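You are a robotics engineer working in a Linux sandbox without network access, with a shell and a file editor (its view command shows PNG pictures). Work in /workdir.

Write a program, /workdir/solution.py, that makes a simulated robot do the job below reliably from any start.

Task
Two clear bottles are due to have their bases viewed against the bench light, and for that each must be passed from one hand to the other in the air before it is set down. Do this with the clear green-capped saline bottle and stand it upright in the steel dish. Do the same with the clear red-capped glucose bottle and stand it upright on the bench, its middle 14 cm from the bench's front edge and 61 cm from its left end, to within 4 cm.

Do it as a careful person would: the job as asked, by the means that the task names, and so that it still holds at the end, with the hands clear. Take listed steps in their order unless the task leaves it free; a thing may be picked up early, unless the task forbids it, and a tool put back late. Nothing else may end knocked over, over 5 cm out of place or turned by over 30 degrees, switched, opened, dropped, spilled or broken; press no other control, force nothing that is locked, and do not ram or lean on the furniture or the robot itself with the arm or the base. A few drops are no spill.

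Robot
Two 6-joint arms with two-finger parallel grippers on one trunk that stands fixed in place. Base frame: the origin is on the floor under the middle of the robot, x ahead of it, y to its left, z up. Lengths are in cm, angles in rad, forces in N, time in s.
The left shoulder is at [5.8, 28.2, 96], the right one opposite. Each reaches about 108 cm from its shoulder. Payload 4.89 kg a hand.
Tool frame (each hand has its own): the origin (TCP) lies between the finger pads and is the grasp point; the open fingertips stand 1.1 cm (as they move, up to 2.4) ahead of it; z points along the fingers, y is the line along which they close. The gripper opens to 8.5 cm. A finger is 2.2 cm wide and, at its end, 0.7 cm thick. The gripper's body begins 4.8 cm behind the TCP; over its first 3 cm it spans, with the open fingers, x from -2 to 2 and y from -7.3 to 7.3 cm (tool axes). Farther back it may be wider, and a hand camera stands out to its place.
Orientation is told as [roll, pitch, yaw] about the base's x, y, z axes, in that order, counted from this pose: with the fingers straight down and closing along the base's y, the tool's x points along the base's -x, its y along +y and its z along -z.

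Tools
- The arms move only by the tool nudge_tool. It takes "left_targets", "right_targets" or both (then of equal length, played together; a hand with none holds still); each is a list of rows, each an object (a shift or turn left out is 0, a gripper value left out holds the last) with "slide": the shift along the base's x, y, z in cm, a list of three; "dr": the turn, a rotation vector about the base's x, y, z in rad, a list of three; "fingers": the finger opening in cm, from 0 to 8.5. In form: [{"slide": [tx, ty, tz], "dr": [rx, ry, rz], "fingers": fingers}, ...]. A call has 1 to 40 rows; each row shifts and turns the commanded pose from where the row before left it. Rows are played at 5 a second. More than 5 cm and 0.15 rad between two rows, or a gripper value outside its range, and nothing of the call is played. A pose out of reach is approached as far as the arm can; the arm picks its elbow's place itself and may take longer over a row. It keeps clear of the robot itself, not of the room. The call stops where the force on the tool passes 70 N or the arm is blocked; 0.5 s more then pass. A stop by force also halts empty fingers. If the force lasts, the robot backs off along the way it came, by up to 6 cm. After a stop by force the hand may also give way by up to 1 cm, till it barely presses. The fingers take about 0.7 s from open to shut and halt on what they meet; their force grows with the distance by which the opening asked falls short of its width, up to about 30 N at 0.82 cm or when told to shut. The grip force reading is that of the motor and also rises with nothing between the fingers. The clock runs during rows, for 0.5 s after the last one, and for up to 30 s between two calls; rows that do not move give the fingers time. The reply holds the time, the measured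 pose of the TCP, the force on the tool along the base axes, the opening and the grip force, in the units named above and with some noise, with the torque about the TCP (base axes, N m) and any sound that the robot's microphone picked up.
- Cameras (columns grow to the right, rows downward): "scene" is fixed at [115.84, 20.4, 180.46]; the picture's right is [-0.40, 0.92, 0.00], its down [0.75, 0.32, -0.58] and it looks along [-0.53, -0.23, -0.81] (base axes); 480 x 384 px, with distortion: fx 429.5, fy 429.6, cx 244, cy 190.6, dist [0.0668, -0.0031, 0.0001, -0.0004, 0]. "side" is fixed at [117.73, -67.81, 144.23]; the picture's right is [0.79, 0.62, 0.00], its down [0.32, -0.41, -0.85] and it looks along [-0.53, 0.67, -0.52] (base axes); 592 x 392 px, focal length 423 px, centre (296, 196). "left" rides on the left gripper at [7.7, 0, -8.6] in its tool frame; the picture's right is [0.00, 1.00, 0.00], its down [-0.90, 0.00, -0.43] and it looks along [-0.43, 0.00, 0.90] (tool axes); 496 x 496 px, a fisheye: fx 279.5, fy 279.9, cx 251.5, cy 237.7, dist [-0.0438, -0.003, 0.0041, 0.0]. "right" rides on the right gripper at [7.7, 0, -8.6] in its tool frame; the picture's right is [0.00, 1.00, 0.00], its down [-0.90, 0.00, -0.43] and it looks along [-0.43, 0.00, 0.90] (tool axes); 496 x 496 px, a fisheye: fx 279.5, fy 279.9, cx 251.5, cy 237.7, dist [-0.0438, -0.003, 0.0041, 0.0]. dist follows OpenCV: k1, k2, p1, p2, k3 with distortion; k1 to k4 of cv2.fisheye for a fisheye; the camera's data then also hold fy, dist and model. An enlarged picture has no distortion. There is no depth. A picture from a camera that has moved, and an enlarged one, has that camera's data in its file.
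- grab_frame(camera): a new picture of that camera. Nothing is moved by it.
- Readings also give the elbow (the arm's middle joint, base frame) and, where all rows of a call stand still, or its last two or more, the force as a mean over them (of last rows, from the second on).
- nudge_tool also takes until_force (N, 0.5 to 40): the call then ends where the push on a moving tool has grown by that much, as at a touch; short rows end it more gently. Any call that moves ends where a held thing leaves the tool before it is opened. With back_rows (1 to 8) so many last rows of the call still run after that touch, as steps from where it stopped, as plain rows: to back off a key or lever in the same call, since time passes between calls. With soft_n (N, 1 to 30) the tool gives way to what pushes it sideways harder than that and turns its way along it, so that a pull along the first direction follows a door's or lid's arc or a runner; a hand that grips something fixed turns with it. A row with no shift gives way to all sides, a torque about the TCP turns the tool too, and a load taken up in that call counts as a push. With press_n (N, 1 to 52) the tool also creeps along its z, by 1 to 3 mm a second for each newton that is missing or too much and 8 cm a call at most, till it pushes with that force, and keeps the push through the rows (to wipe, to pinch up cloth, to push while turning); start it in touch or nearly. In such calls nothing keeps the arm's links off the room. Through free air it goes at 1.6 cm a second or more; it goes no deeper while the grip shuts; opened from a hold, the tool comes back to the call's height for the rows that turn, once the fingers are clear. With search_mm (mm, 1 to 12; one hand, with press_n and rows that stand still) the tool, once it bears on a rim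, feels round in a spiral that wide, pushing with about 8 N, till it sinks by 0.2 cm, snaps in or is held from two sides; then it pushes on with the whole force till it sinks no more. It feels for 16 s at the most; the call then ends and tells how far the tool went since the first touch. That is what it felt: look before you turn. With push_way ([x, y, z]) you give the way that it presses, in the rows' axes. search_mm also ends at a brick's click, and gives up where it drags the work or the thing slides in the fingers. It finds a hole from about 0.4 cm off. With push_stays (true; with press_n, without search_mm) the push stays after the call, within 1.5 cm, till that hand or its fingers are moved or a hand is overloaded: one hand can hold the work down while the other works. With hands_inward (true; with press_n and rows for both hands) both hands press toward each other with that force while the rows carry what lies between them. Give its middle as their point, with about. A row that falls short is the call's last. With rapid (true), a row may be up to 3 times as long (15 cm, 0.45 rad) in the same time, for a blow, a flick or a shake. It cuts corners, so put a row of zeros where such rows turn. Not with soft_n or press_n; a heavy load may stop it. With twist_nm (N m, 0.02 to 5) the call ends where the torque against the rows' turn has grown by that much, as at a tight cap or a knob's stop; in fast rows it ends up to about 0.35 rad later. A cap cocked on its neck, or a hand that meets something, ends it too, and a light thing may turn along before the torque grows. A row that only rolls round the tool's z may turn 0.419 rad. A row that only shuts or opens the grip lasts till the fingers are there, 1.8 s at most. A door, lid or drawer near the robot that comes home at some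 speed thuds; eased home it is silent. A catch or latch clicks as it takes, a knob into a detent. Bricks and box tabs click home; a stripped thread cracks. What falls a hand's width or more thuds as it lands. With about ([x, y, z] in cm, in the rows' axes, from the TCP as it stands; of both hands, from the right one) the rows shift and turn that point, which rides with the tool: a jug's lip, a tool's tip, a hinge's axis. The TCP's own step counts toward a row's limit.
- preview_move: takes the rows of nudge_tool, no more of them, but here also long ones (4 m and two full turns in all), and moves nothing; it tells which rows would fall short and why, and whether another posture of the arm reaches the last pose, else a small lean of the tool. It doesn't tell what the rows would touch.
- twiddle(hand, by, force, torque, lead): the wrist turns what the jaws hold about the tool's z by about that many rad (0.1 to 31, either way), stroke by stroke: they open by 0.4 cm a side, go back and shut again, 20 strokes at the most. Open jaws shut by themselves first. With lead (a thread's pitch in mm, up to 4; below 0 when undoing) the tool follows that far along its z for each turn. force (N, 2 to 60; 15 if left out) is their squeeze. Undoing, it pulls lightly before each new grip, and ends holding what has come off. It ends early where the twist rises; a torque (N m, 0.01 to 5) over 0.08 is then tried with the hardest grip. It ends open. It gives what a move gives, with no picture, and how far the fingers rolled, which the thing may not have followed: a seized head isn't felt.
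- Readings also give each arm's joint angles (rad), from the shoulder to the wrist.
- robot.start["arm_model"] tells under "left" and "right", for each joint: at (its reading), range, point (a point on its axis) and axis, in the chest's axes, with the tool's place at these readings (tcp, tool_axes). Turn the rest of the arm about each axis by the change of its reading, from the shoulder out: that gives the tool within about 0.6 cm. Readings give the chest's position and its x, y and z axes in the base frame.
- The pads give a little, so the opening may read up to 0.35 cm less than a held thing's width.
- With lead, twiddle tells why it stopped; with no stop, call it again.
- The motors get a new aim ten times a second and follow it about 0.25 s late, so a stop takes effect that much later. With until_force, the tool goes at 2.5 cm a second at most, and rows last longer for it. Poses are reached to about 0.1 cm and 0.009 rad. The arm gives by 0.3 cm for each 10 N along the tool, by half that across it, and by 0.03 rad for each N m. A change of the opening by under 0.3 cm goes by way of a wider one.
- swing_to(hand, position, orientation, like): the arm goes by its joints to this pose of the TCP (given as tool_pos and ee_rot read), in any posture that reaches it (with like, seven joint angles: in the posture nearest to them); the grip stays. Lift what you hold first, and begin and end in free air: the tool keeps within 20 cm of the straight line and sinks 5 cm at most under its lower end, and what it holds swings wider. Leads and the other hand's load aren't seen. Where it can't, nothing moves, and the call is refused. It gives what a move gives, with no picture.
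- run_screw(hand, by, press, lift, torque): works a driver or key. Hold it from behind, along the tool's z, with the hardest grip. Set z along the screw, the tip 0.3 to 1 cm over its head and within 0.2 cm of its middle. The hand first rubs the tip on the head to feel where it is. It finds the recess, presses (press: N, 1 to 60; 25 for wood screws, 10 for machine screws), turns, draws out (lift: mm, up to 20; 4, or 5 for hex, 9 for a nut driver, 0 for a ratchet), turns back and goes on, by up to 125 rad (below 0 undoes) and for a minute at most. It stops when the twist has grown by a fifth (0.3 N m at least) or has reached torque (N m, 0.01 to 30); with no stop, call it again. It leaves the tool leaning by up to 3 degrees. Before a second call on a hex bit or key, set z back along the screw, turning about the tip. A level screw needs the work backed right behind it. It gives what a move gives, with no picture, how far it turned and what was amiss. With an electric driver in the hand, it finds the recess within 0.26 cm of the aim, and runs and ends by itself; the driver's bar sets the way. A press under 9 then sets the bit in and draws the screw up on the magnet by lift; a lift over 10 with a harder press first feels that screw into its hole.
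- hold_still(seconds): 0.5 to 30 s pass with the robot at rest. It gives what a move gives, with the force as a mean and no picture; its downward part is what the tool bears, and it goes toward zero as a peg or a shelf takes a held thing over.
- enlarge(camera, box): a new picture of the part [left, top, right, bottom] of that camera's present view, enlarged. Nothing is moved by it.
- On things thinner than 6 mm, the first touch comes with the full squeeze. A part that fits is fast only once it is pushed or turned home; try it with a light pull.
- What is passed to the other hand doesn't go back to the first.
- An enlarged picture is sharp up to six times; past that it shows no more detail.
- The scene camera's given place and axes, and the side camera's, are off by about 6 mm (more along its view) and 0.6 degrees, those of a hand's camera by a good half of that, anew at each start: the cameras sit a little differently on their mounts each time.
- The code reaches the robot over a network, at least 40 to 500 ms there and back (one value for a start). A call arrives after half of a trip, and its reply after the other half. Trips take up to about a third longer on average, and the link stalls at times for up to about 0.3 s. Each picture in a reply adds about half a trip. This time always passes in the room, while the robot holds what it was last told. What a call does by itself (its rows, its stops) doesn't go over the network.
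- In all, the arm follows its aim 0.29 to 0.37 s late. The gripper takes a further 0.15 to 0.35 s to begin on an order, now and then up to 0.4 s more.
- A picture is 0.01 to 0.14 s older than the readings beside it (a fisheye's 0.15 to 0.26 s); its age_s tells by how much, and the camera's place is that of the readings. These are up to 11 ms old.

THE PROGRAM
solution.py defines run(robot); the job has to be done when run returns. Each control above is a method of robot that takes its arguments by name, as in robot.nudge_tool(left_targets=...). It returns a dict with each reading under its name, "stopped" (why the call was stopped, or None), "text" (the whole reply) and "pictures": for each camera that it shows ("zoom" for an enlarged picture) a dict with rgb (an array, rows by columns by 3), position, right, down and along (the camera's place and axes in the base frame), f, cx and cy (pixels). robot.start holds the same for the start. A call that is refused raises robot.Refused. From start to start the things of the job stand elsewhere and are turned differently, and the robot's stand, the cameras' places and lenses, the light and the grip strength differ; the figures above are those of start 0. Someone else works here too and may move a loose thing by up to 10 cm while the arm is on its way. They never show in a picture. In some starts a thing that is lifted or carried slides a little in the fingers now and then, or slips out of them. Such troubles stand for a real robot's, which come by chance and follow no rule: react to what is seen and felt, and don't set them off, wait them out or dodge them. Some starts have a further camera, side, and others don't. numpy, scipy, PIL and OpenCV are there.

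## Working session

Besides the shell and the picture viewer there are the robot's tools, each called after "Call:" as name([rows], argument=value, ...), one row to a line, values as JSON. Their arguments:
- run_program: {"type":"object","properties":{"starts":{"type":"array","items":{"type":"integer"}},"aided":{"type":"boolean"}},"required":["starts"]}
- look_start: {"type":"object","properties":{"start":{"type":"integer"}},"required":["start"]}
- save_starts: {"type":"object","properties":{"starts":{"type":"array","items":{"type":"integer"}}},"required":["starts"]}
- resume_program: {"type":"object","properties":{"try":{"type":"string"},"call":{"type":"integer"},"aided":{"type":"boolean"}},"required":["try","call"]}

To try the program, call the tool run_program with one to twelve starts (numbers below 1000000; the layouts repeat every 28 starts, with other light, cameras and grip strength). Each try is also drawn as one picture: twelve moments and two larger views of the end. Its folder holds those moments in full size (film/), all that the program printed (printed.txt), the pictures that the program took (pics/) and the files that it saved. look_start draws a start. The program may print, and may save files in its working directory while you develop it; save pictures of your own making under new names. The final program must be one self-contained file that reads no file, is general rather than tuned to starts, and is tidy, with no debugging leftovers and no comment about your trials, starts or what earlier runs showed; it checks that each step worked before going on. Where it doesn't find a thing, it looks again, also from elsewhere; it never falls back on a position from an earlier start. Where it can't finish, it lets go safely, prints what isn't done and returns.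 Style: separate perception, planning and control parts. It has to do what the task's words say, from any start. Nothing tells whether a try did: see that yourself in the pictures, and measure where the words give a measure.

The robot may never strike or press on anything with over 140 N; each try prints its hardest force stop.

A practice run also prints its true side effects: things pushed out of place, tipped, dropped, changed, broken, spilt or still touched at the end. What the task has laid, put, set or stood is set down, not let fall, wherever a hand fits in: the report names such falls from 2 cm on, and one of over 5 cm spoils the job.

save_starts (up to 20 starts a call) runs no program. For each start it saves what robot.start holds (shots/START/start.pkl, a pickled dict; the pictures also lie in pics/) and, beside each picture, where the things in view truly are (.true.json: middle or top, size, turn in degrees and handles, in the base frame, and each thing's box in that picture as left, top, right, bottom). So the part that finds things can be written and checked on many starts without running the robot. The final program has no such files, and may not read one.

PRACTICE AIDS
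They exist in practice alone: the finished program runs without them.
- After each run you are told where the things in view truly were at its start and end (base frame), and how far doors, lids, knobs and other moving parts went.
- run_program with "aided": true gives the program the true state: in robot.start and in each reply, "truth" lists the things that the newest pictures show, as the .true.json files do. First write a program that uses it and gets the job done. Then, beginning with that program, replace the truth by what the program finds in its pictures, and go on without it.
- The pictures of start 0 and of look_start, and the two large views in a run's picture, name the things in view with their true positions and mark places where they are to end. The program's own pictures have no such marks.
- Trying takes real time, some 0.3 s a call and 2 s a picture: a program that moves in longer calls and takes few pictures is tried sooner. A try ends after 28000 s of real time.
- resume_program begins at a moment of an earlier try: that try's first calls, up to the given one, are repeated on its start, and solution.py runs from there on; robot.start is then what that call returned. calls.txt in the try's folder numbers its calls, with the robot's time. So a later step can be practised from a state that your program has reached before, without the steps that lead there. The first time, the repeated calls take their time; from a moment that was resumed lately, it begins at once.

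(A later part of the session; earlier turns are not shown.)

Call:
run_program(starts=[15,17,19,20,22,23,24,26,27,28,29,30], aided=true)

```text
start 15: the program ran to its end; ended at 157 s after 126 calls; force stops 0; side effects: none; picture: runs/009_start15/film.png
truly, at the start (base frame, cm): saline bottle middle [72.6, -6.3, 98.0], turned -140.0 degrees; steel dish middle [70.1, -26.2, 91.0], turned 2.0 degrees; glucose bottle middle [75.7, 14.0, 98.0], turned -84.0 degrees; steel bench top [103.5, 4.5, 90.0], turned -90.0 degrees
truly, at the end (base frame, cm): saline bottle middle [71.1, -26.8, 98.4], turned 162.0 degrees; steel dish middle [70.1, -26.2, 91.0], turned 2.0 degrees; glucose bottle middle [73.0, 34.3, 98.0], turned -20.0 degrees; steel bench top [103.5, 4.5, 90.0], turned -90.0 degrees; right bench drawer middle [78.6, -20.3, 77.2], slid to 0.0 (shut 0.0, open 40.0)
truly, parts that move: right bench drawer slides from 0 (shut) to 400 (open) mm: 0 at the start, 0 to 0 on the way, 0 at the end; left bench drawer slides from 0 (shut) to 400 (open) mm: 0 at the start, 0 to 0 on the way, 0 at the end; stop button slides from 0 (shut) to 5 (open) mm: -0 at the start, -0 to -0 on the way, -0 at the end
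Done: the saline bottle was passed from hand to hand and stands in the steel dish.
Done: the glucose bottle was passed from hand to hand and stands at its place on the bench.

start 17: the program ran to its end; ended at 183 s after 130 calls; force stops 0; side effects: none; picture: runs/009_start17/film.png
truly, at the start (base frame, cm): saline bottle middle [83.9, -11.9, 98.0], turned 153.0 degrees; steel dish middle [81.6, -34.6, 91.0], turned 170.0 degrees; glucose bottle middle [80.5, 10.5, 98.0], turned -50.0 degrees; steel bench top [113.5, -0.5, 90.0], turned -90.0 degrees
truly, at the end (base frame, cm): saline bottle middle [82.2, -32.9, 98.4], turned 82.0 degrees; steel dish middle [81.6, -34.6, 91.0], turned 170.0 degrees; glucose bottle middle [83.6, 29.0, 98.0], turned 14.0 degrees; steel bench top [113.5, -0.5, 90.0], turned -90.0 degrees
truly, parts that move: right bench drawer slides from 0 (shut) to 400 (open) mm: 0 at the start, 0 to 0 on the way, 0 at the end; left bench drawer slides from 0 (shut) to 400 (open) mm: 0 at the start, 0 to 0 on the way, 0 at the end
Done: the saline bottle was passed from hand to hand and stands in the steel dish.
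Done: the glucose bottle was passed from hand to hand and stands at its place on the bench.

start 19: the program ran to its end; ended at 284 s after 177 calls; force stops 0; side effects: none; picture: runs/009_start19/film.png
truly, at the start (base frame, cm): saline bottle middle [82.0, -10.0, 98.0], turned -90.0 degrees; steel dish middle [78.2, -29.8, 91.0], turned -162.0 degrees; glucose bottle middle [78.7, 9.5, 98.0], turned -38.0 degrees; steel bench top [113.5, -0.5, 90.0], turned -90.0 degrees
truly, at the end (base frame, cm): saline bottle middle [78.6, -29.9, 98.4], turned -161.0 degrees; steel dish middle [78.2, -29.8, 91.0], turned -162.0 degrees; glucose bottle middle [83.9, 29.2, 98.0], turned 21.0 degrees; steel bench top [113.5, -0.5, 90.0], turned -90.0 degrees
truly, parts that move: right bench drawer slides from 0 (shut) to 400 (open) mm: 0 at the start, 0 to 0 on the way, 0 at the end; left bench drawer slides from 0 (shut) to 400 (open) mm: 0 at the start, 0 to 0 on the way, 0 at the end
Starting over with the saline bottle: the left hand did not get there (stopped in row 7 (left hand): the held thing left the tool; the commanded pose is now the measured one).
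Starting over with the glucose bottle: the glucose bottle slid too far in the right hand.
Done: the saline bottle was passed from hand to hand and stands in the steel dish.
Done: the glucose bottle was passed from hand to hand and stands at its place on the bench.

start 20: the program ran to its end; ended at 193 s after 130 calls; force stops 0; side effects: none; picture: runs/009_start20/film.png
truly, at the start (base frame, cm): saline bottle middle [72.0, -10.0, 98.0], turned -90.0 degrees; steel dish middle [72.2, -31.1, 91.0], turned -5.0 degrees; glucose bottle middle [74.3, 8.3, 98.0], turned 139.0 degrees; steel bench top [103.5, -0.5, 90.0], turned -90.0 degrees
truly, at the end (base frame, cm): saline bottle middle [72.9, -30.5, 98.4], turned -147.0 degrees; steel dish middle [72.2, -31.1, 91.0], turned -5.0 degrees; glucose bottle middle [73.8, 29.2, 98.0], turned -162.0 degrees; steel bench top [103.5, -0.5, 90.0], turned -90.0 degrees; right bench drawer middle [78.6, -25.3, 77.2], slid to 0.0 (shut 0.0, open 40.0); wetted ampicillin vial middle [90.5, -18.0, 93.2], turned -100.0 degrees
truly, parts that move: right bench drawer slides from 0 (shut) to 400 (open) mm: 0 at the start, 0 to 0 on the way, 0 at the end; left bench drawer slides from 0 (shut) to 400 (open) mm: 0 at the start, 0 to 0 on the way, 0 at the end
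Done: the saline bottle was passed from hand to hand and stands in the steel dish.
Done: the glucose bottle was passed from hand to hand and stands at its place on the bench.

start 22: the program ran to its end; ended at 173 s after 126 calls; force stops 0; side effects: none; picture: runs/009_start22/film.png
truly, at the start (base frame, cm): saline bottle middle [69.3, -6.5, 98.0], turned 84.0 degrees; steel dish middle [69.0, -38.2, 91.0], turned -176.0 degrees; glucose bottle middle [71.6, 13.8, 98.0], turned 20.0 degrees; steel bench top [103.5, 4.5, 90.0], turned -90.0 degrees; stop button middle [49.0, -63.9, 131.2], slid to -0.0 (shut 0.0, open 0.5)
truly, at the end (base frame, cm): saline bottle middle [70.0, -38.5, 98.4], turned 0.0 degrees; steel dish middle [69.0, -38.2, 91.0], turned -176.0 degrees; glucose bottle middle [72.0, 34.6, 98.0], turned 83.0 degrees; steel bench top [103.5, 4.5, 90.0], turned -90.0 degrees; stop button middle [49.0, -63.9, 131.2], slid to -0.0 (shut 0.0, open 0.5); right bench drawer middle [78.6, -20.3, 77.2], slid to 0.0 (shut 0.0, open 40.0)
truly, parts that move: stop button slides from 0 (shut) to 5 (open) mm: -0 at the start, -0 to -0 on the way, -0 at the end; right bench drawer slides from 0 (shut) to 400 (open) mm: 0 at the start, 0 to 0 on the way, 0 at the end; left bench drawer slides from 0 (shut) to 400 (open) mm: 0 at the start, 0 to 0 on the way, 0 at the end
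Done: the saline bottle was passed from hand to hand and stands in the steel dish.
Done: the glucose bottle was passed from hand to hand and stands at its place on the bench.

start 23: the program ran to its end; ended at 165 s after 126 calls; force stops 0; side effects: none; picture: runs/009_start23/film.png
truly, at the start (base frame, cm): saline bottle middle [79.5, 0.7, 98.0], turned -15.0 degrees; steel dish middle [79.5, -26.7, 91.0], turned -87.0 degrees; glucose bottle middle [80.9, 20.1, 98.0], turned -163.0 degrees; steel bench top [113.5, 9.5, 90.0], turned -90.0 degrees
truly, at the end (base frame, cm): saline bottle middle [79.7, -26.8, 98.4], turned -88.0 degrees; steel dish middle [79.5, -26.7, 91.0], turned -87.0 degrees; glucose bottle middle [83.9, 39.0, 98.0], turned -97.0 degrees; steel bench top [113.5, 9.5, 90.0], turned -90.0 degrees
truly, parts that move: right bench drawer slides from 0 (shut) to 400 (open) mm: 0 at the start, 0 to 0 on the way, 0 at the end; left bench drawer slides from 0 (shut) to 400 (open) mm: 0 at the start, 0 to 0 on the way, 0 at the end; stop button slides from 0 (shut) to 5 (open) mm: -0 at the start, -0 to -0 on the way, -0 at the end; speed dial turns from 0 (shut) to 90 (open) degrees: 0 at the start, 0 to 0 on the way, 0 at the end
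Done: the saline bottle was passed from hand to hand and stands in the steel dish.
Done: the glucose bottle was passed from hand to hand and stands at its place on the bench.

start 24: the program ran to its end; ended at 194 s after 126 calls; force stops 0; side effects: none; picture: runs/009_start24/film.png
truly, at the start (base frame, cm): saline bottle middle [77.1, -5.6, 98.0], turned -148.0 degrees; steel dish middle [77.9, -33.7, 91.0], turned 167.0 degrees; glucose bottle middle [80.8, 15.9, 98.0], turned -83.0 degrees; steel bench top [108.5, 4.5, 90.0], turned -90.0 degrees; wetted ampicillin vial middle [95.5, -13.0, 93.2], turned -100.0 degrees
truly, at the end (base frame, cm): saline bottle middle [78.1, -34.1, 98.4], turned 139.0 degrees; steel dish middle [77.9, -33.7, 91.0], turned 167.0 degrees; glucose bottle middle [79.1, 34.2, 98.0], turned -19.0 degrees; steel bench top [108.5, 4.5, 90.0], turned -90.0 degrees
truly, parts that move: right bench drawer slides from 0 (shut) to 400 (open) mm: 0 at the start, 0 to 0 on the way, 0 at the end; left bench drawer slides from 0 (shut) to 400 (open) mm: 0 at the start, 0 to 0 on the way, 0 at the end; stop button slides from 0 (shut) to 5 (open) mm: -0 at the start, -0 to -0 on the way, -0 at the end
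Done: the saline bottle was passed from hand to hand and stands in the steel dish.
Done: the glucose bottle was passed from hand to hand and stands at its place on the bench.

start 26: the program ran to its end; ended at 57 s after 42 calls; force stops 0; side effects: none; picture: runs/009_start26/film.png
truly, at the start (base frame, cm): saline bottle middle [79.4, -9.9, 98.0], turned 68.0 degrees; steel dish middle [74.8, -47.1, 91.0], turned 27.0 degrees; glucose bottle middle [82.9, 10.0, 98.0], turned -103.0 degrees; steel bench top [108.5, -0.5, 90.0], turned -90.0 degrees
truly, at the end (base frame, cm): saline bottle middle [79.4, -9.9, 98.0], turned 68.0 degrees; steel dish middle [74.8, -47.1, 91.0], turned 27.0 degrees; glucose bottle middle [82.9, 10.0, 98.0], turned -103.0 degrees; steel bench top [108.5, -0.5, 90.0], turned -90.0 degrees
Stopped: the steel dish was not found.
Not done: the saline bottle was not passed, and does not stand in the steel dish.
Not done: the glucose bottle was not passed, and does not stand at its place on the bench.

start 27: the program ran to its end; ended at 155 s after 126 calls; force stops 0; side effects: none; picture: runs/009_start27/film.png
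truly, at the start (base frame, cm): saline bottle middle [85.3, -5.3, 98.0], turned -38.0 degrees; steel dish middle [85.2, -28.4, 91.0], turned 178.0 degrees; glucose bottle middle [82.2, 13.6, 98.0], turned 163.0 degrees; steel bench top [113.5, 4.5, 90.0], turned -90.0 degrees
truly, at the end (base frame, cm): saline bottle middle [84.8, -28.3, 98.4], turned -106.0 degrees; steel dish middle [85.2, -28.4, 91.0], turned 178.0 degrees; glucose bottle middle [84.0, 34.1, 98.0], turned -131.0 degrees; steel bench top [113.5, 4.5, 90.0], turned -90.0 degrees
truly, parts that move: right bench drawer slides from 0 (shut) to 400 (open) mm: 0 at the start, 0 to 0 on the way, 0 at the end; left bench drawer slides from 0 (shut) to 400 (open) mm: 0 at the start, 0 to 0 on the way, 0 at the end; stop button slides from 0 (shut) to 5 (open) mm: -0 at the start, -0 to -0 on the way, -0 at the end
Done: the saline bottle was passed from hand to hand and stands in the steel dish.
Done: the glucose bottle was passed from hand to hand and stands at its place on the bench.

start 28: the program ran to its end; ended at 219 s after 127 calls; force stops 0; side effects: none; picture: runs/009_start28/film.png
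truly, at the start (base frame, cm): saline bottle middle [75.5, -4.8, 98.0], turned 142.0 degrees; steel dish middle [79.3, -25.6, 91.0], turned -175.0 degrees; glucose bottle middle [77.6, 15.8, 98.0], turned 180.0 degrees; steel bench top [108.5, 4.5, 90.0], turned -90.0 degrees
truly, at the end (base frame, cm): saline bottle middle [79.4, -26.1, 98.4], turned 79.0 degrees; steel dish middle [79.3, -25.6, 91.0], turned -175.0 degrees; glucose bottle middle [78.6, 34.2, 98.0], turned -118.0 degrees; steel bench top [108.5, 4.5, 90.0], turned -90.0 degrees
truly, parts that move: right bench drawer slides from 0 (shut) to 400 (open) mm: 0 at the start, 0 to 0 on the way, 0 at the end; left bench drawer slides from 0 (shut) to 400 (open) mm: 0 at the start, 0 to 0 on the way, 0 at the end; stop button slides from 0 (shut) to 5 (open) mm: -0 at the start, -0 to -0 on the way, -0 at the end
Done: the saline bottle was passed from hand to hand and stands in the steel dish.
Done: the glucose bottle was passed from hand to hand and stands at its place on the bench.

start 29: the program ran to its end; ended at 49 s after 38 calls; force stops 0; side effects: none; picture: runs/009_start29/film.png
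truly, at the start (base frame, cm): saline bottle middle [77.9, -8.8, 98.0], turned 84.0 degrees; steel dish middle [77.0, -43.0, 91.0], turned -13.0 degrees; glucose bottle middle [80.4, 10.7, 98.0], turned -28.0 degrees; steel bench top [108.5, -0.5, 90.0], turned -90.0 degrees
truly, at the end (base frame, cm): saline bottle middle [77.9, -8.8, 98.0], turned 84.0 degrees; steel dish middle [77.0, -43.0, 91.0], turned -13.0 degrees; glucose bottle middle [80.4, 10.7, 98.0], turned -28.0 degrees; steel bench top [108.5, -0.5, 90.0], turned -90.0 degrees
truly, parts that move: stop button slides from 0 (shut) to 5 (open) mm: -0 at the start, -0 to -0 on the way, -0 at the end
Stopped: a bottle was not found.
Not done: the saline bottle was not passed, and does not stand in the steel dish.
Not done: the glucose bottle was not passed, and does not stand at its place on the bench.

start 30: the program ran to its end; ended at 72 s after 42 calls; force stops 0; side effects: none; picture: runs/009_start30/film.png
truly, at the start (base frame, cm): saline bottle middle [77.5, -8.9, 98.0], turned -138.0 degrees; steel dish middle [74.8, -35.0, 91.0], turned -83.0 degrees; glucose bottle middle [74.2, 10.9, 98.0], turned 25.0 degrees; steel bench top [108.5, -0.5, 90.0], turned -90.0 degrees
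truly, at the end (base frame, cm): saline bottle middle [77.5, -8.9, 98.0], turned -138.0 degrees; steel dish middle [74.8, -35.0, 91.0], turned -83.0 degrees; glucose bottle middle [74.2, 10.9, 98.0], turned 25.0 degrees; steel bench top [108.5, -0.5, 90.0], turned -90.0 degrees
truly, parts that move: stop button slides from 0 (shut) to 5 (open) mm: -0 at the start, -0 to -0 on the way, -0 at the end
Stopped: the steel dish was not found.
Not done: the saline bottle was not passed, and does not stand in the steel dish.
Not done: the glucose bottle was not passed, and does not stand at its place on the bench.
```

```bash
cd /workdir; ls; cat build.sh; wc -l src/*.py; cat src/p0_head.py src/p1a_caps.py
```

```text
build.sh
dev
pics
runs
shots
solution.py
src
start0
#!/bin/sh
cd /workdir; cat src/p*.py > solution.py
[ "$1" = dev ] && cat dev/harness.py >> solution.py
python3 -c "import solution" && wc -l solution.py
  176 src/p0_head.py
  168 src/p1a_caps.py
   68 src/p1b_dish.py
   58 src/p1c_bench.py
  217 src/p2_plan.py
  133 src/p3_control.py
  326 src/p4_job.py
 1146 total
"""Pass two clear bottles from hand to hand in the air and stand each at its place.

Both hands work nearly level. The giver takes a bottle by its body, the other hand takes it over
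by the cap and sets it down. Lengths are in cm and forces in N, in the robot's base frame.

Parts: geometry, perception, planning, control, and the job itself.
"""
import itertools
from dataclasses import dataclass

import cv2
import numpy as np
from scipy import ndimage
from scipy.optimize import least_squares
from scipy.spatial.transform import Rotation

# The job
FROM_FRONT_EDGE = 14.0
FROM_LEFT_END = 61.0
PLACE_TOLERANCE = 4.0

# The things
BOTTLE_HEIGHT = 16.0
BOTTLE_RADIUS = 3.4
CAP_RADIUS = 1.9
CAP_MIDDLE = 15.0                   # above the bottle's base
CAP_PROFILE = ((1.75, 0.98), (1.87, 0.85), (1.87, -0.6), (1.75, -0.95))     # radius, height over its middle
DISH_SIZE = (26.0, 15.0)
DISH_RIM, DISH_FLOOR = 2.0, 0.4     # above the bench
DISH_WALL = 1.3                     # from the rim to the flat floor
DISH_RINGS = (                      # inset from the rim, height, and weight: edges count for, plain steel against
    (-0.25, 1.65, 0.33), (0.25, 2.05, 0.33), (1.15, 0.5, 0.33), (2.7, 0.4, -0.5), (-1.6, 2.6, -0.3))

# The robot
HANDS = ("left", "right")
SIDE = {"left": 1.0, "right": -1.0}
OTHER = {"left": "right", "right": "left"}
FULLY_OPEN = 8.5
UP = np.array([0.0, 0.0, 1.0])
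FINGERS_DOWN = np.diag([-1.0, 1.0, -1.0])
rad = np.radians


class Trouble(Exception):
    """A step didn't work out, or no safe way was found for it."""


# ======================================================================================
# Geometry
# ======================================================================================

def unit(v):
    return v / np.linalg.norm(v, axis=-1, keepdims=True)


def level(heading):
    """Level unit vectors with these headings."""
    return np.stack([np.cos(heading), np.sin(heading), np.zeros_like(heading)], axis=-1)


def heading_to(start, end):
    return float(np.arctan2(end[1] - start[1], end[0] - start[0]))


def flat_distance(a, b):
    return np.linalg.norm(np.asarray(a)[..., :2] - np.asarray(b)[..., :2], axis=-1)


def turn(rotation_vector):
    return Rotation.from_rotvec(rotation_vector).as_matrix()


def turn_between(start, end):
    """The rotation vector that takes one set of axes to another."""
    return Rotation.from_matrix(end @ start.T).as_rotvec()


def waypoint(at, heading, dip):
    """A hand's pose as five numbers: its TCP, the heading of its fingers, and their dip below level."""
    return np.array([*at, heading, dip], float)


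def tool_axes(waypoints):
    """The tool's axes (as columns) at waypoints. Its camera is on top and its fingers close level."""
    ahead, dip = level(waypoints[..., 3]), waypoints[..., 4:]
    z = np.cos(dip) * ahead - np.sin(dip) * UP
    y = np.cross(ahead, UP)
    return np.stack([np.cross(y, z), y, z], axis=-1)


def shifted(point, back=0.0, up=0.0):
    """A waypoint drawn back against its heading, and raised."""
    return point + waypoint(up * UP - back * level(point[3]), 0.0, 0.0)


@dataclass
class Pose:
    """The measured place of a TCP and its tool's axes (as columns)."""
    at: np.ndarray
    axes: np.ndarray

    def waypoint(self):
        ahead = np.cross(UP, self.axes[:, 1])
        heading = np.arctan2(ahead[1], ahead[0])
        heading += 2 * np.pi * (heading < rad(-150))
        return waypoint(self.at, heading, np.arctan2(-self.axes[2, 2], self.axes[:, 2] @ ahead))

    def to_base(self, points):
        return self.at + np.asarray(points) @ self.axes.T

    def to_tool(self, points):
        return (np.asarray(points) - self.at) @ self.axes


class View:
    """A picture with its camera; offset is the error of the camera's mount, in its own axes."""

    def __init__(self, picture, offset=(0.0, 0.0, 0.0)):
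        self.rgb = np.asarray(picture["rgb"])
        self.axes = np.array([picture["right"], picture["down"], picture["along"]], float)
        self.position = np.array(picture["position"], float) + np.asarray(offset) @ self.axes
        self.focal = np.array([picture["f"], picture.get("fy", picture["f"])], float)
        self.centre = np.array([picture["cx"], picture["cy"]], float)
        self.fisheye = picture.get("model") == "fisheye"
        self.dist = np.array(picture.get("dist", np.zeros(5)), float)

    def project(self, points):
        """Pixels of points; those behind the camera land outside the picture."""
        v = (np.asarray(points, float) - self.position) @ self.axes.T
        k = self.dist
        if self.fisheye:
            r = np.hypot(v[..., 0], v[..., 1]) + 1e-9
            t = np.minimum(np.arctan2(r, v[..., 2]), 1.5)
            s = t * t
            u = v[..., :2] * (t * (1 + s * (k[0] + s * (k[1] + s * (k[2] + s * k[3])))) / r)[..., None]
        else:
            u = v[..., :2] / np.maximum(v[..., 2:], 1e-3)
            u *= np.minimum(1.0, 1.3 / (np.linalg.norm(u, axis=-1, keepdims=True) + 1e-9))
            x, y = u[..., 0], u[..., 1]
            s = x * x + y * y
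            gain = 1 + s * (k[0] + s * (k[1] + s * k[4]))
            u = np.stack([x * gain + 2 * k[2] * x * y + k[3] * (s + 2 * x * x),
                          y * gain + 2 * k[3] * x * y + k[2] * (s + 2 * y * y)], -1)
        return u * self.focal + self.centre

    def rays(self, pixels):
        """Unit directions of pixels (n by 2)."""
        matrix = np.array([[self.focal[0], 0, self.centre[0]], [0, self.focal[1], self.centre[1]], [0, 0, 1]])
        undistort = cv2.fisheye.undistortPoints if self.fisheye else cv2.undistortPoints
        flat = undistort(np.asarray(pixels, float).reshape(-1, 1, 2), matrix, self.dist).reshape(-1, 2)
        return unit(np.column_stack([flat, np.ones(len(flat))]) @ self.axes)

    def shows(self, points, margin=3):
        """Which points fall inside the picture (and inside a fisheye's image circle)."""
        pixels = self.project(points)
        size = np.array(self.rgb.shape[1::-1])
        inside = np.all((pixels >= margin) & (pixels <= size - 1 - margin), axis=-1)
        if self.fisheye:
            inside &= np.linalg.norm(pixels - size / 2, axis=-1) < 0.555 * size[0] - margin
        return inside

    def sample(self, image, points):
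        """The values of an image of this view at a 2D array of points."""
        pixels = self.project(points).astype(np.float32)
        return cv2.remap(image, pixels[..., 0], pixels[..., 1], cv2.INTER_LINEAR, borderMode=cv2.BORDER_REPLICATE)

    def log_brightness(self):
        return np.log(self.rgb.astype(np.float32).mean(axis=2) + 8.0)


def level_grid(x_range, y_range, z, step):
    """Points of a level plane; rows run along x and columns along y."""
    x, y = np.meshgrid(np.arange(*x_range, step), np.arange(*y_range, step), indexing="ij")
    return np.stack([x, y, np.full_like(x, z)], -1)



# ======================================================================================
# Perception
# ======================================================================================

GATE = 4.0                          # standard deviations within which two sightings are of one thing


def pad_outline(opening):
    """Pairs of points in the tool frame, just inside and just outside the dark rubber pads."""
    half, tip, gap, rubber = 1.1, 1.1, 0.07, 0.15
    inside, outside = [], []
    for side in (-1.0, 1.0):
        face = side * opening / 2
        for start, end, outward in (
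                ((-half, face, -2.0), (-half, face, 0.8), (-1.0, 0.0, 0.0)),
                ((-0.8, face, tip), (0.8, face, tip), (0.0, 0.0, 1.6)),
                ((half, face + side * rubber, -2.3), (half, face + side * rubber, 0.8), (0.0, side, 0.0))):
            edge = np.linspace(start, end, 12)
            inside.append(edge - gap * np.array(outward))
            outside.append(edge + gap * np.array(outward))
    return np.vstack(inside), np.vstack(outside)


def mount_offset(shots):
    """How far a hand's camera sits off its nominal place, from (picture, pose) pairs of the open hand."""
    picture, pose = shots[0]
    view = View(picture)
    brightness = np.mean([View(p).log_brightness() for p, _ in shots], axis=0)
    inside, outside = (pose.to_base(points) for points in pad_outline(FULLY_OPEN))

    def contrast(offsets, image):
        shifts = (np.atleast_2d(offsets) @ view.axes)[:, None]
        step = view.sample(image, outside - shifts) - view.sample(image, inside - shifts)
        return np.tanh(step / 0.8).mean(axis=1)

    best = np.zeros(3)
    for reach, step, blur in ((1.2, 0.1, 1.5), (0.16, 0.02, 0.5)):
        axis = np.arange(-reach, reach + step / 2, step)
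        offsets = best + np.array(list(itertools.product(axis, axis, 1.8 * axis)))
        best = offsets[np.argmax(contrast(offsets, cv2.GaussianBlur(brightness, (0, 0), blur)))]
    return best


def colour_strength(rgb, colour):
    """Near 1 on a cap of this colour, near 0 on steel, wood and floor."""
    r, g, b = cv2.GaussianBlur(rgb.astype(np.float32), (0, 0), 0.6).transpose(2, 0, 1)
    if colour == "green":
        return (g - np.maximum(r, b)) / (g + 10.0) / 0.35
    return (r - g - np.maximum(1.5 * (g - b), 2.5 * (b - g))) / (r + 10.0) / 0.45


def coloured_outlines(view, colour):
    """Outlines, to a fraction of a pixel, of the patches of one colour, without their thin offshoots."""
    strength = colour_strength(view.rgb, colour)
    labels, _ = ndimage.label(ndimage.binary_opening(strength > 0.5, np.ones((3, 3))))
    outlines = []
    for label, box in enumerate(ndimage.find_objects(labels), start=1):
        top, left = max(box[0].start - 4, 0), max(box[1].start - 4, 0)
        window = np.s_[top:box[0].stop + 4, left:box[1].stop + 4]
        patch = labels[window] == label
        if patch.sum() < 30:
            continue
        zoom = int(np.clip(240 / max(patch.shape), 1, 4))
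        near = np.where(ndimage.binary_dilation(patch, iterations=2), strength[window], 0.0)
        fine = cv2.resize(near, None, fx=zoom, fy=zoom, interpolation=cv2.INTER_LINEAR)
        mask = ndimage.binary_fill_holes(fine > 0.5 * np.median(strength[window][patch]))
        depth = ndimage.distance_transform_edt(np.pad(mask, 1))[1:-1, 1:-1]
        cores, count = ndimage.label(depth > 0.55 * depth.max())
        for core in range(1, count + 1):
            body = mask & (ndimage.distance_transform_edt(cores != core) < 0.8 * depth.max())
            contours, _ = cv2.findContours(body.astype(np.uint8), cv2.RETR_EXTERNAL, cv2.CHAIN_APPROX_NONE)
            outline = max(contours, key=len)[:, 0]
            outlines.append((outline[::max(1, len(outline) // 60)] + 0.5) / zoom - 0.5 + (left, top))
    return outlines


@dataclass
class Sighting:
    """A place and the inverse of its covariance."""
    at: np.ndarray
    weight: np.ndarray

    @staticmethod
    def near(at, sigma):
        """A guess that is good to sigma along x, y and z."""
        return Sighting(np.asarray(at, float), np.diag(1.0 / np.broadcast_to(sigma, 3) ** 2))

    def gap(self, other):
        """By how many standard deviations two sightings differ."""
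        d = self.at - other.at
        return float(np.sqrt(d @ np.linalg.solve(np.linalg.inv(self.weight) + np.linalg.inv(other.weight), d)))

    def merged(self, other):
        weight = self.weight + other.weight
        return Sighting(np.linalg.solve(weight, self.weight @ self.at + other.weight @ other.at), weight)


def cap_surface(axis):
    """Points on the rims of a cap, from its middle, by rim; the last rim is the ring below it."""
    across = unit(np.cross(axis, np.eye(3)[np.argmin(np.abs(axis))]))
    angles = np.linspace(0, 2 * np.pi, 40, endpoint=False)
    ring = np.outer(np.cos(angles), across) + np.outer(np.sin(angles), np.cross(axis, across))
    return np.array([radius * ring + height * axis for radius, height in CAP_PROFILE])


def fit_cap(view, outline, axis):
    """The cap whose silhouette fits an outline, and how far the two overlap (0 to 1)."""
    rays = view.rays(outline)
    along = unit(rays.mean(axis=0))
    first = unit(np.cross(along, view.axes[1]))
    angles = np.linspace(0, 2 * np.pi, 48, endpoint=False)
    sides = np.outer(np.cos(angles), first) + np.outer(np.sin(angles), np.cross(along, first))
    surface = cap_surface(axis)

    def extents(directions):
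        return (directions / (directions @ along)[..., None]) @ sides.T

    seen = extents(rays)
    size = np.median(seen.max(axis=0))

    def misfit(middle):
        """How far each outline point lies off the silhouette, with or without the ring."""
        rims = extents(surface + middle).max(axis=1)
        beyond = (seen - rims.max(axis=0)).max(axis=1)
        within = (seen - rims[:-1].max(axis=0)).max(axis=1)
        return (0.9 * np.maximum(beyond, 0) + 0.9 * np.minimum(within, 0) + 0.1 * beyond) / size

    pixel = 1.0 / view.focal[0] / size
    noise = max(0.025, 0.4 * pixel)
    middle = along * CAP_RADIUS / size
    for scale in (4 * noise, noise):
        middle = least_squares(misfit, middle, loss="cauchy", f_scale=scale, max_nfev=25).x

    patch = outline.astype(np.float32)
    silhouette = cv2.convexHull(view.project(view.position + middle + surface.reshape(-1, 3)).astype(np.float32))
    shared = min(cv2.intersectConvexConvex(cv2.convexHull(patch), silhouette)[0], cv2.contourArea(patch))
    overlap = shared / (cv2.contourArea(patch) + cv2.contourArea(silhouette) - shared + 1e-6)

    distance = np.linalg.norm(middle)
    across_error = 0.1 + 0.004 * distance if view.fisheye else 0.6 + 0.008 * distance
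    along_error = across_error + distance * (0.015 + 0.5 * pixel)
    lengthwise = np.outer(middle, middle) / distance ** 2
    weight = lengthwise / along_error ** 2 + (np.eye(3) - lengthwise) / across_error ** 2
    return Sighting(view.position + middle, weight), overlap


def cap_sightings(view, colour, axis=UP):
    """Everything in a picture that looks like a cap of this colour."""
    fits = (fit_cap(view, outline, axis) for outline in coloured_outlines(view, colour))
    return [sighting for sighting, overlap in fits if overlap > 0.7]


def locate_cap(views, colour, guess):
    """The cap near a guess on which the views agree best, and the sightings of it by camera; or None."""
    seen = {camera: [s for s in cap_sightings(view, colour) if s.gap(guess) < GATE] for camera, view in views.items()}
    best, best_score = None, -np.inf
    for first, sightings in seen.items():
        for seed in sightings:
            cap, used, score = guess.merged(seed), {first: seed}, GATE - seed.gap(guess)
            for camera in [c for c in seen if c != first and seen[c]]:
                nearest = min(seen[camera], key=cap.gap)
                if cap.gap(nearest) < GATE:
                    score += GATE - cap.gap(nearest)
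                    cap, used[camera] = cap.merged(nearest), nearest
            if score > best_score:
                best, best_score = (cap.at, used), score
    return best
```

```bash
cd /workdir; cat src/p1b_dish.py src/p1c_bench.py src/p3_control.py
```

```text
@dataclass
class Dish:
    """The middle of the dish's floor and the heading of its long side."""
    at: np.ndarray
    heading: float

    def beyond_rim(self, points):
        """How far points lie outside the rim, lengthwise and crosswise."""
        sides = level(self.heading + np.array([0.0, np.pi / 2]))
        return np.abs((points - self.at) @ sides.T) - np.array(DISH_SIZE) / 2

    def room_around(self, foot):
        """How much flat floor is left beside a bottle that stands here."""
        return float(-self.beyond_rim(foot).max() - DISH_WALL - BOTTLE_RADIUS)

    def distance(self, points):
        above = points[..., 2:] - (self.at[2] - DISH_FLOOR + DISH_RIM)
        return np.linalg.norm(np.maximum(np.concatenate([self.beyond_rim(points), above], axis=-1), 0), axis=-1)


def edge_directions(view, grid):
    """Edges on a level grid as complex numbers: size 0 to 1, angle twice that of their normal."""
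    top = view.sample(view.log_brightness(), grid)
    gradient = (cv2.Sobel(top, cv2.CV_32F, 0, 1) + 1j * cv2.Sobel(top, cv2.CV_32F, 1, 0)) / 8
    seen = ndimage.binary_erosion(view.shows(grid), iterations=2)
    return seen * gradient ** 2 / (np.abs(gradient) ** 2 + 0.025 ** 2)


def match_dish(view, middle, reach, headings, rings, blur):
    """The dish within reach (along x and y) of middle whose rings best follow the edges, and its score."""
    step, pad = 0.25, 68
    span = np.asarray(reach) + pad * step
    layers = []
    for inset, height, weight in rings:
        grid = level_grid(middle[0] + span[0] * np.array([-1, 1]), middle[1] + span[1] * np.array([-1, 1]),
                          middle[2] - DISH_FLOOR + height, step)
        edges = ndimage.gaussian_filter(edge_directions(view, grid), blur)
        layers.append((np.array(DISH_SIZE) / 2 - inset, weight * edges))
    places = grid[pad:-pad, pad:-pad, :2]
    rows, columns = places.shape[:2]
    best, best_score = None, -np.inf
    for heading in headings:
        sides = np.zeros((2, 2, rows, columns), np.float32)
        for (half, edges), k in itertools.product(layers, (0, 1)):
            normal, along = heading + k * np.pi / 2, heading + (1 - k) * np.pi / 2
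            agreement = (edges * np.exp(-2j * normal)).real.astype(np.float32)
            line = np.outer(np.linspace(-1, 1, 12) * (half[1 - k] - 2.0), level(along))
            for side, sign in enumerate((-1.0, 1.0)):
                for i, j in np.rint((line + sign * half[k] * level(normal))[:, :2] / step).astype(int) + pad:
                    sides[k, side] += agreement[i:i + rows, j:j + columns] / len(line)
        score = np.tensordot([0.3, 0.3, 0.25, 0.15], np.sort(sides.reshape(4, rows, columns), axis=0), axes=1)
        index = np.unravel_index(np.argmax(score), score.shape)
        if score[index] > best_score:
            best, best_score = Dish(np.append(places[index], middle[2]), heading), float(score[index])
    return best, best_score


def locate_dish(views, middle, reach):
    """The dish near middle (at the height of its floor) in the view that shows it best, or None."""
    best, best_score = None, 0.4
    for view in views.values():
        rough, _ = match_dish(view, middle, reach, rad(np.arange(0.0, 180.0, 3.0)), [(0.6, 1.3, 1.0)], 2.0)
        dish, score = match_dish(view, rough.at, (3.0, 3.0), rough.heading + rad(np.arange(-4.0, 4.1)), DISH_RINGS, 0.8)
        if score > best_score:
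            best, best_score = dish, score
    return best


@dataclass
class Bench:
    """The front left corner of the bench's top, and the heading that leads from its front edge inward."""
    corner: np.ndarray
    heading: float

    @property
    def height(self):
        return float(self.corner[2])

    @property
    def axes(self):
        """Rows: inward from the front edge, along it from the left end, and up."""
        return np.array([level(self.heading), level(self.heading - np.pi / 2), UP])

    def point(self, from_front, from_left, above=0.0):
        return self.corner + np.array([from_front, from_left, above]) @ self.axes

    def measure(self, points):
        """How far points are from the front edge, from the left end, and above the top."""
        return (points - self.corner) @ self.axes.T


def corner_in_view(view):
    """Direction and heading of the corner where grey steel ends against the coloured floor, or None."""
    rgb = cv2.GaussianBlur(view.rgb.astype(np.float32), (0, 0), 0.8)
    saturation = np.ptp(rgb, axis=2) / (rgb.max(axis=2) + 10.0)
    step, gap, front_cells, end_cells = 0.25, 2, 120, 80
    square = level_grid((-25.0, 45.0), (-45.0, 30.0), -36.0, step)

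    def match(heading):
        grid = view.position + square @ turn(heading * UP).T
        top = view.sample(saturation, grid)
        seen = ndimage.minimum_filter(view.shows(grid), 2 * gap + 1)
        front, end = (seen * np.tanh((np.roll(top, shift, axis) - np.roll(top, -shift, axis)) / 0.25)
                      for shift, axis in ((gap, 0), (-gap, 1)))
        front = cv2.blur(front, (front_cells, 1), anchor=(front_cells - 1, 0), borderType=cv2.BORDER_CONSTANT)
        end = cv2.blur(end, (1, end_cells), anchor=(0, 0), borderType=cv2.BORDER_CONSTANT)
        score = np.sqrt(np.maximum(front, 0) * np.maximum(end, 0))
        index = np.unravel_index(np.argmax(score), score.shape)
        return float(score[index]), heading, tuple(grid[index])

    _, heading, _ = max(map(match, rad(np.arange(-12.0, 12.1, 2.0))))
    score, heading, corner = max(map(match, heading + rad(np.arange(-1.2, 1.3, 0.4))))
    return (unit(corner - view.position), heading) if score > 0.45 else None


def bench_from_corners(corners):
    """The bench from two (camera position, direction, heading) of its corner, or None if they don't meet."""
    across = [np.eye(3) - np.outer(direction, direction) for _, direction, _ in corners]
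    origins = [origin for origin, _, _ in corners]
    corner = np.linalg.solve(sum(across), sum(m @ o for m, o in zip(across, origins)))
    miss = max(np.linalg.norm(m @ (corner - o)) for m, o in zip(across, origins))
    if miss > 0.8 or not 10.0 < origins[0][2] - corner[2] < 70.0:
        return None
    return Bench(corner, float(np.mean([heading for _, _, heading in corners])))


# ======================================================================================
# Control
# ======================================================================================

BRISK, CARRYING, GENTLE = (4.5, 0.13), (2.0, 0.08), (1.5, 0.08)     # most cm and rad in a row
MOST_ROWS = 40


class Hands:
    """Moves the two hands, checks that they arrive, and keeps the latest readings."""

    def __init__(self, robot):
        self.robot, self.readings = robot, robot.start
        self.shut = dict.fromkeys(HANDS, False)

    def pose(self, hand):
        axes = Rotation.from_euler("xyz", self.readings[f"{hand}_ee_rot"]).as_matrix() @ FINGERS_DOWN
        return Pose(np.array(self.readings[f"{hand}_tool_pos"], float), axes)

    def where(self, hand):
        return self.pose(hand).waypoint()

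    def joints(self, hand):
        return np.array(self.readings[f"{hand}_joint angles"], float)

    def opening(self, hand):
        return self.readings[f"{hand}_gripper_width"]

    def holds(self, hand):
        return self.shut[hand] and self.opening(hand) > 1.5

    def is_at(self, hand, point):
        error = self.where(hand) - point
        return np.linalg.norm(error[:3]) < 1.0 and np.linalg.norm(error[3:]) < 0.08

    def _call(self, control, **arguments):
        """Runs a control and tells why it was stopped, if it was."""
        try:
            self.readings = control(**arguments)
        except self.robot.Refused as refusal:
            raise Trouble(f"a move was refused ({refusal})") from refusal
        return self.readings["stopped"]

    def _play(self, hand, rows, **options):
        for first in range(0, len(rows), MOST_ROWS):
            part = {f"{hand}_targets": rows[first:first + MOST_ROWS]}
            stopped = self._call(self.robot.nudge_tool, **part, **options)
            if stopped:
                return stopped
        return None

    def _rows(self, hand, end, pace, eased):
        """Rows for a straight way to a waypoint."""
        start = self.where(hand)
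        steps = max(np.linalg.norm(end[:3] - start[:3]) / pace[0], np.linalg.norm(end[3:] - start[3:]) / pace[1])
        shares = np.linspace(0.0, 1.0, int(steps * (1.5 if eased else 1.0)) + 3)
        points = start + np.outer(shares ** 2 * (3 - 2 * shares) if eased else shares, end - start)
        axes = tool_axes(points)
        axes[0] = self.pose(hand).axes
        return [{"slide": (points[k + 1, :3] - points[k, :3]).tolist(), "dr": turn_between(axes[k], axes[k + 1]).tolist()}
                for k in range(len(points) - 1)]

    def _check_arrival(self, hand, end, stopped):
        if stopped or not self.is_at(hand, end):
            raise Trouble(f"the {hand} hand did not get there ({stopped or 'it fell short'})")

    def move(self, hand, route, pace=BRISK):
        for end in route:
            self._check_arrival(hand, end, self._play(hand, self._rows(hand, end, pace, eased=True)))

    def feel(self, hand, end, step, force=5.0):
        """Goes slowly toward a waypoint; tells whether the hand touched something on the way."""
        stopped = self._play(hand, self._rows(hand, end, (step, 0.05), eased=False), until_force=force)
        if stopped and "force" in stopped:
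            return True
        self._check_arrival(hand, end, stopped)
        return False

    def swing(self, hand, end, posture):
        """Goes by the joints to a waypoint, into the given posture of the arm."""
        orientation = Rotation.from_matrix(tool_axes(end) @ FINGERS_DOWN).as_euler("xyz")
        self._check_arrival(hand, end, self._call(self.robot.swing_to, hand=hand, position=end[:3].tolist(),
                                                  orientation=orientation.tolist(), like=list(posture)))

    def open(self, hand, opening=FULLY_OPEN):
        self.shut[hand] = False
        for _ in range(3):
            self._play(hand, [{"fingers": opening}] * 3)
            if abs(self.opening(hand) - opening) < 0.3:
                return
        raise Trouble(f"the {hand} hand did not open")

    def close(self, hand):
        self.shut[hand] = True
        self._play(hand, [{"fingers": 0.0}] * 3)


class Cameras:
    """Takes pictures, corrected for how each camera sits on its mount."""

    def __init__(self, robot, hands):
        self.robot, self.hands = robot, hands
        self.names = list(robot.start["pictures"])
        self.fixed = [name for name in self.names if name not in HANDS]
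        self.offsets = {name: np.zeros(3) for name in self.names}
        self.open_shots = {hand: [(robot.start["pictures"][hand], hands.pose(hand))] for hand in HANDS}
        for hand in HANDS:
            self.offsets[hand] = mount_offset(self.open_shots[hand])

    def _picture(self, name):
        return self.robot.grab_frame(camera=name)["pictures"][name]

    def look(self, names=None):
        return {name: View(self._picture(name), self.offsets[name]) for name in names or self.names}

    def refine_mount(self, hand):
        """Adds a picture of the open hand against another background."""
        self.open_shots[hand].append((self._picture(hand), self.hands.pose(hand)))
        self.offsets[hand] = mount_offset(self.open_shots[hand])

    def align_fixed(self, views, caps):
        """Shifts the fixed cameras so that they see these caps where the hands' cameras do."""
        for name in self.fixed:
            shifts = []
            for cap, sightings in caps:
                if name in sightings and set(sightings) & set(HANDS):
                    ray = unit(sightings[name].at - views[name].position)
                    miss = cap - sightings[name].at
                    shifts.append(miss - (miss @ ray) * ray)
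            if shifts:
                self.offsets[name] = self.offsets[name] + views[name].axes @ np.mean(shifts, axis=0)
```

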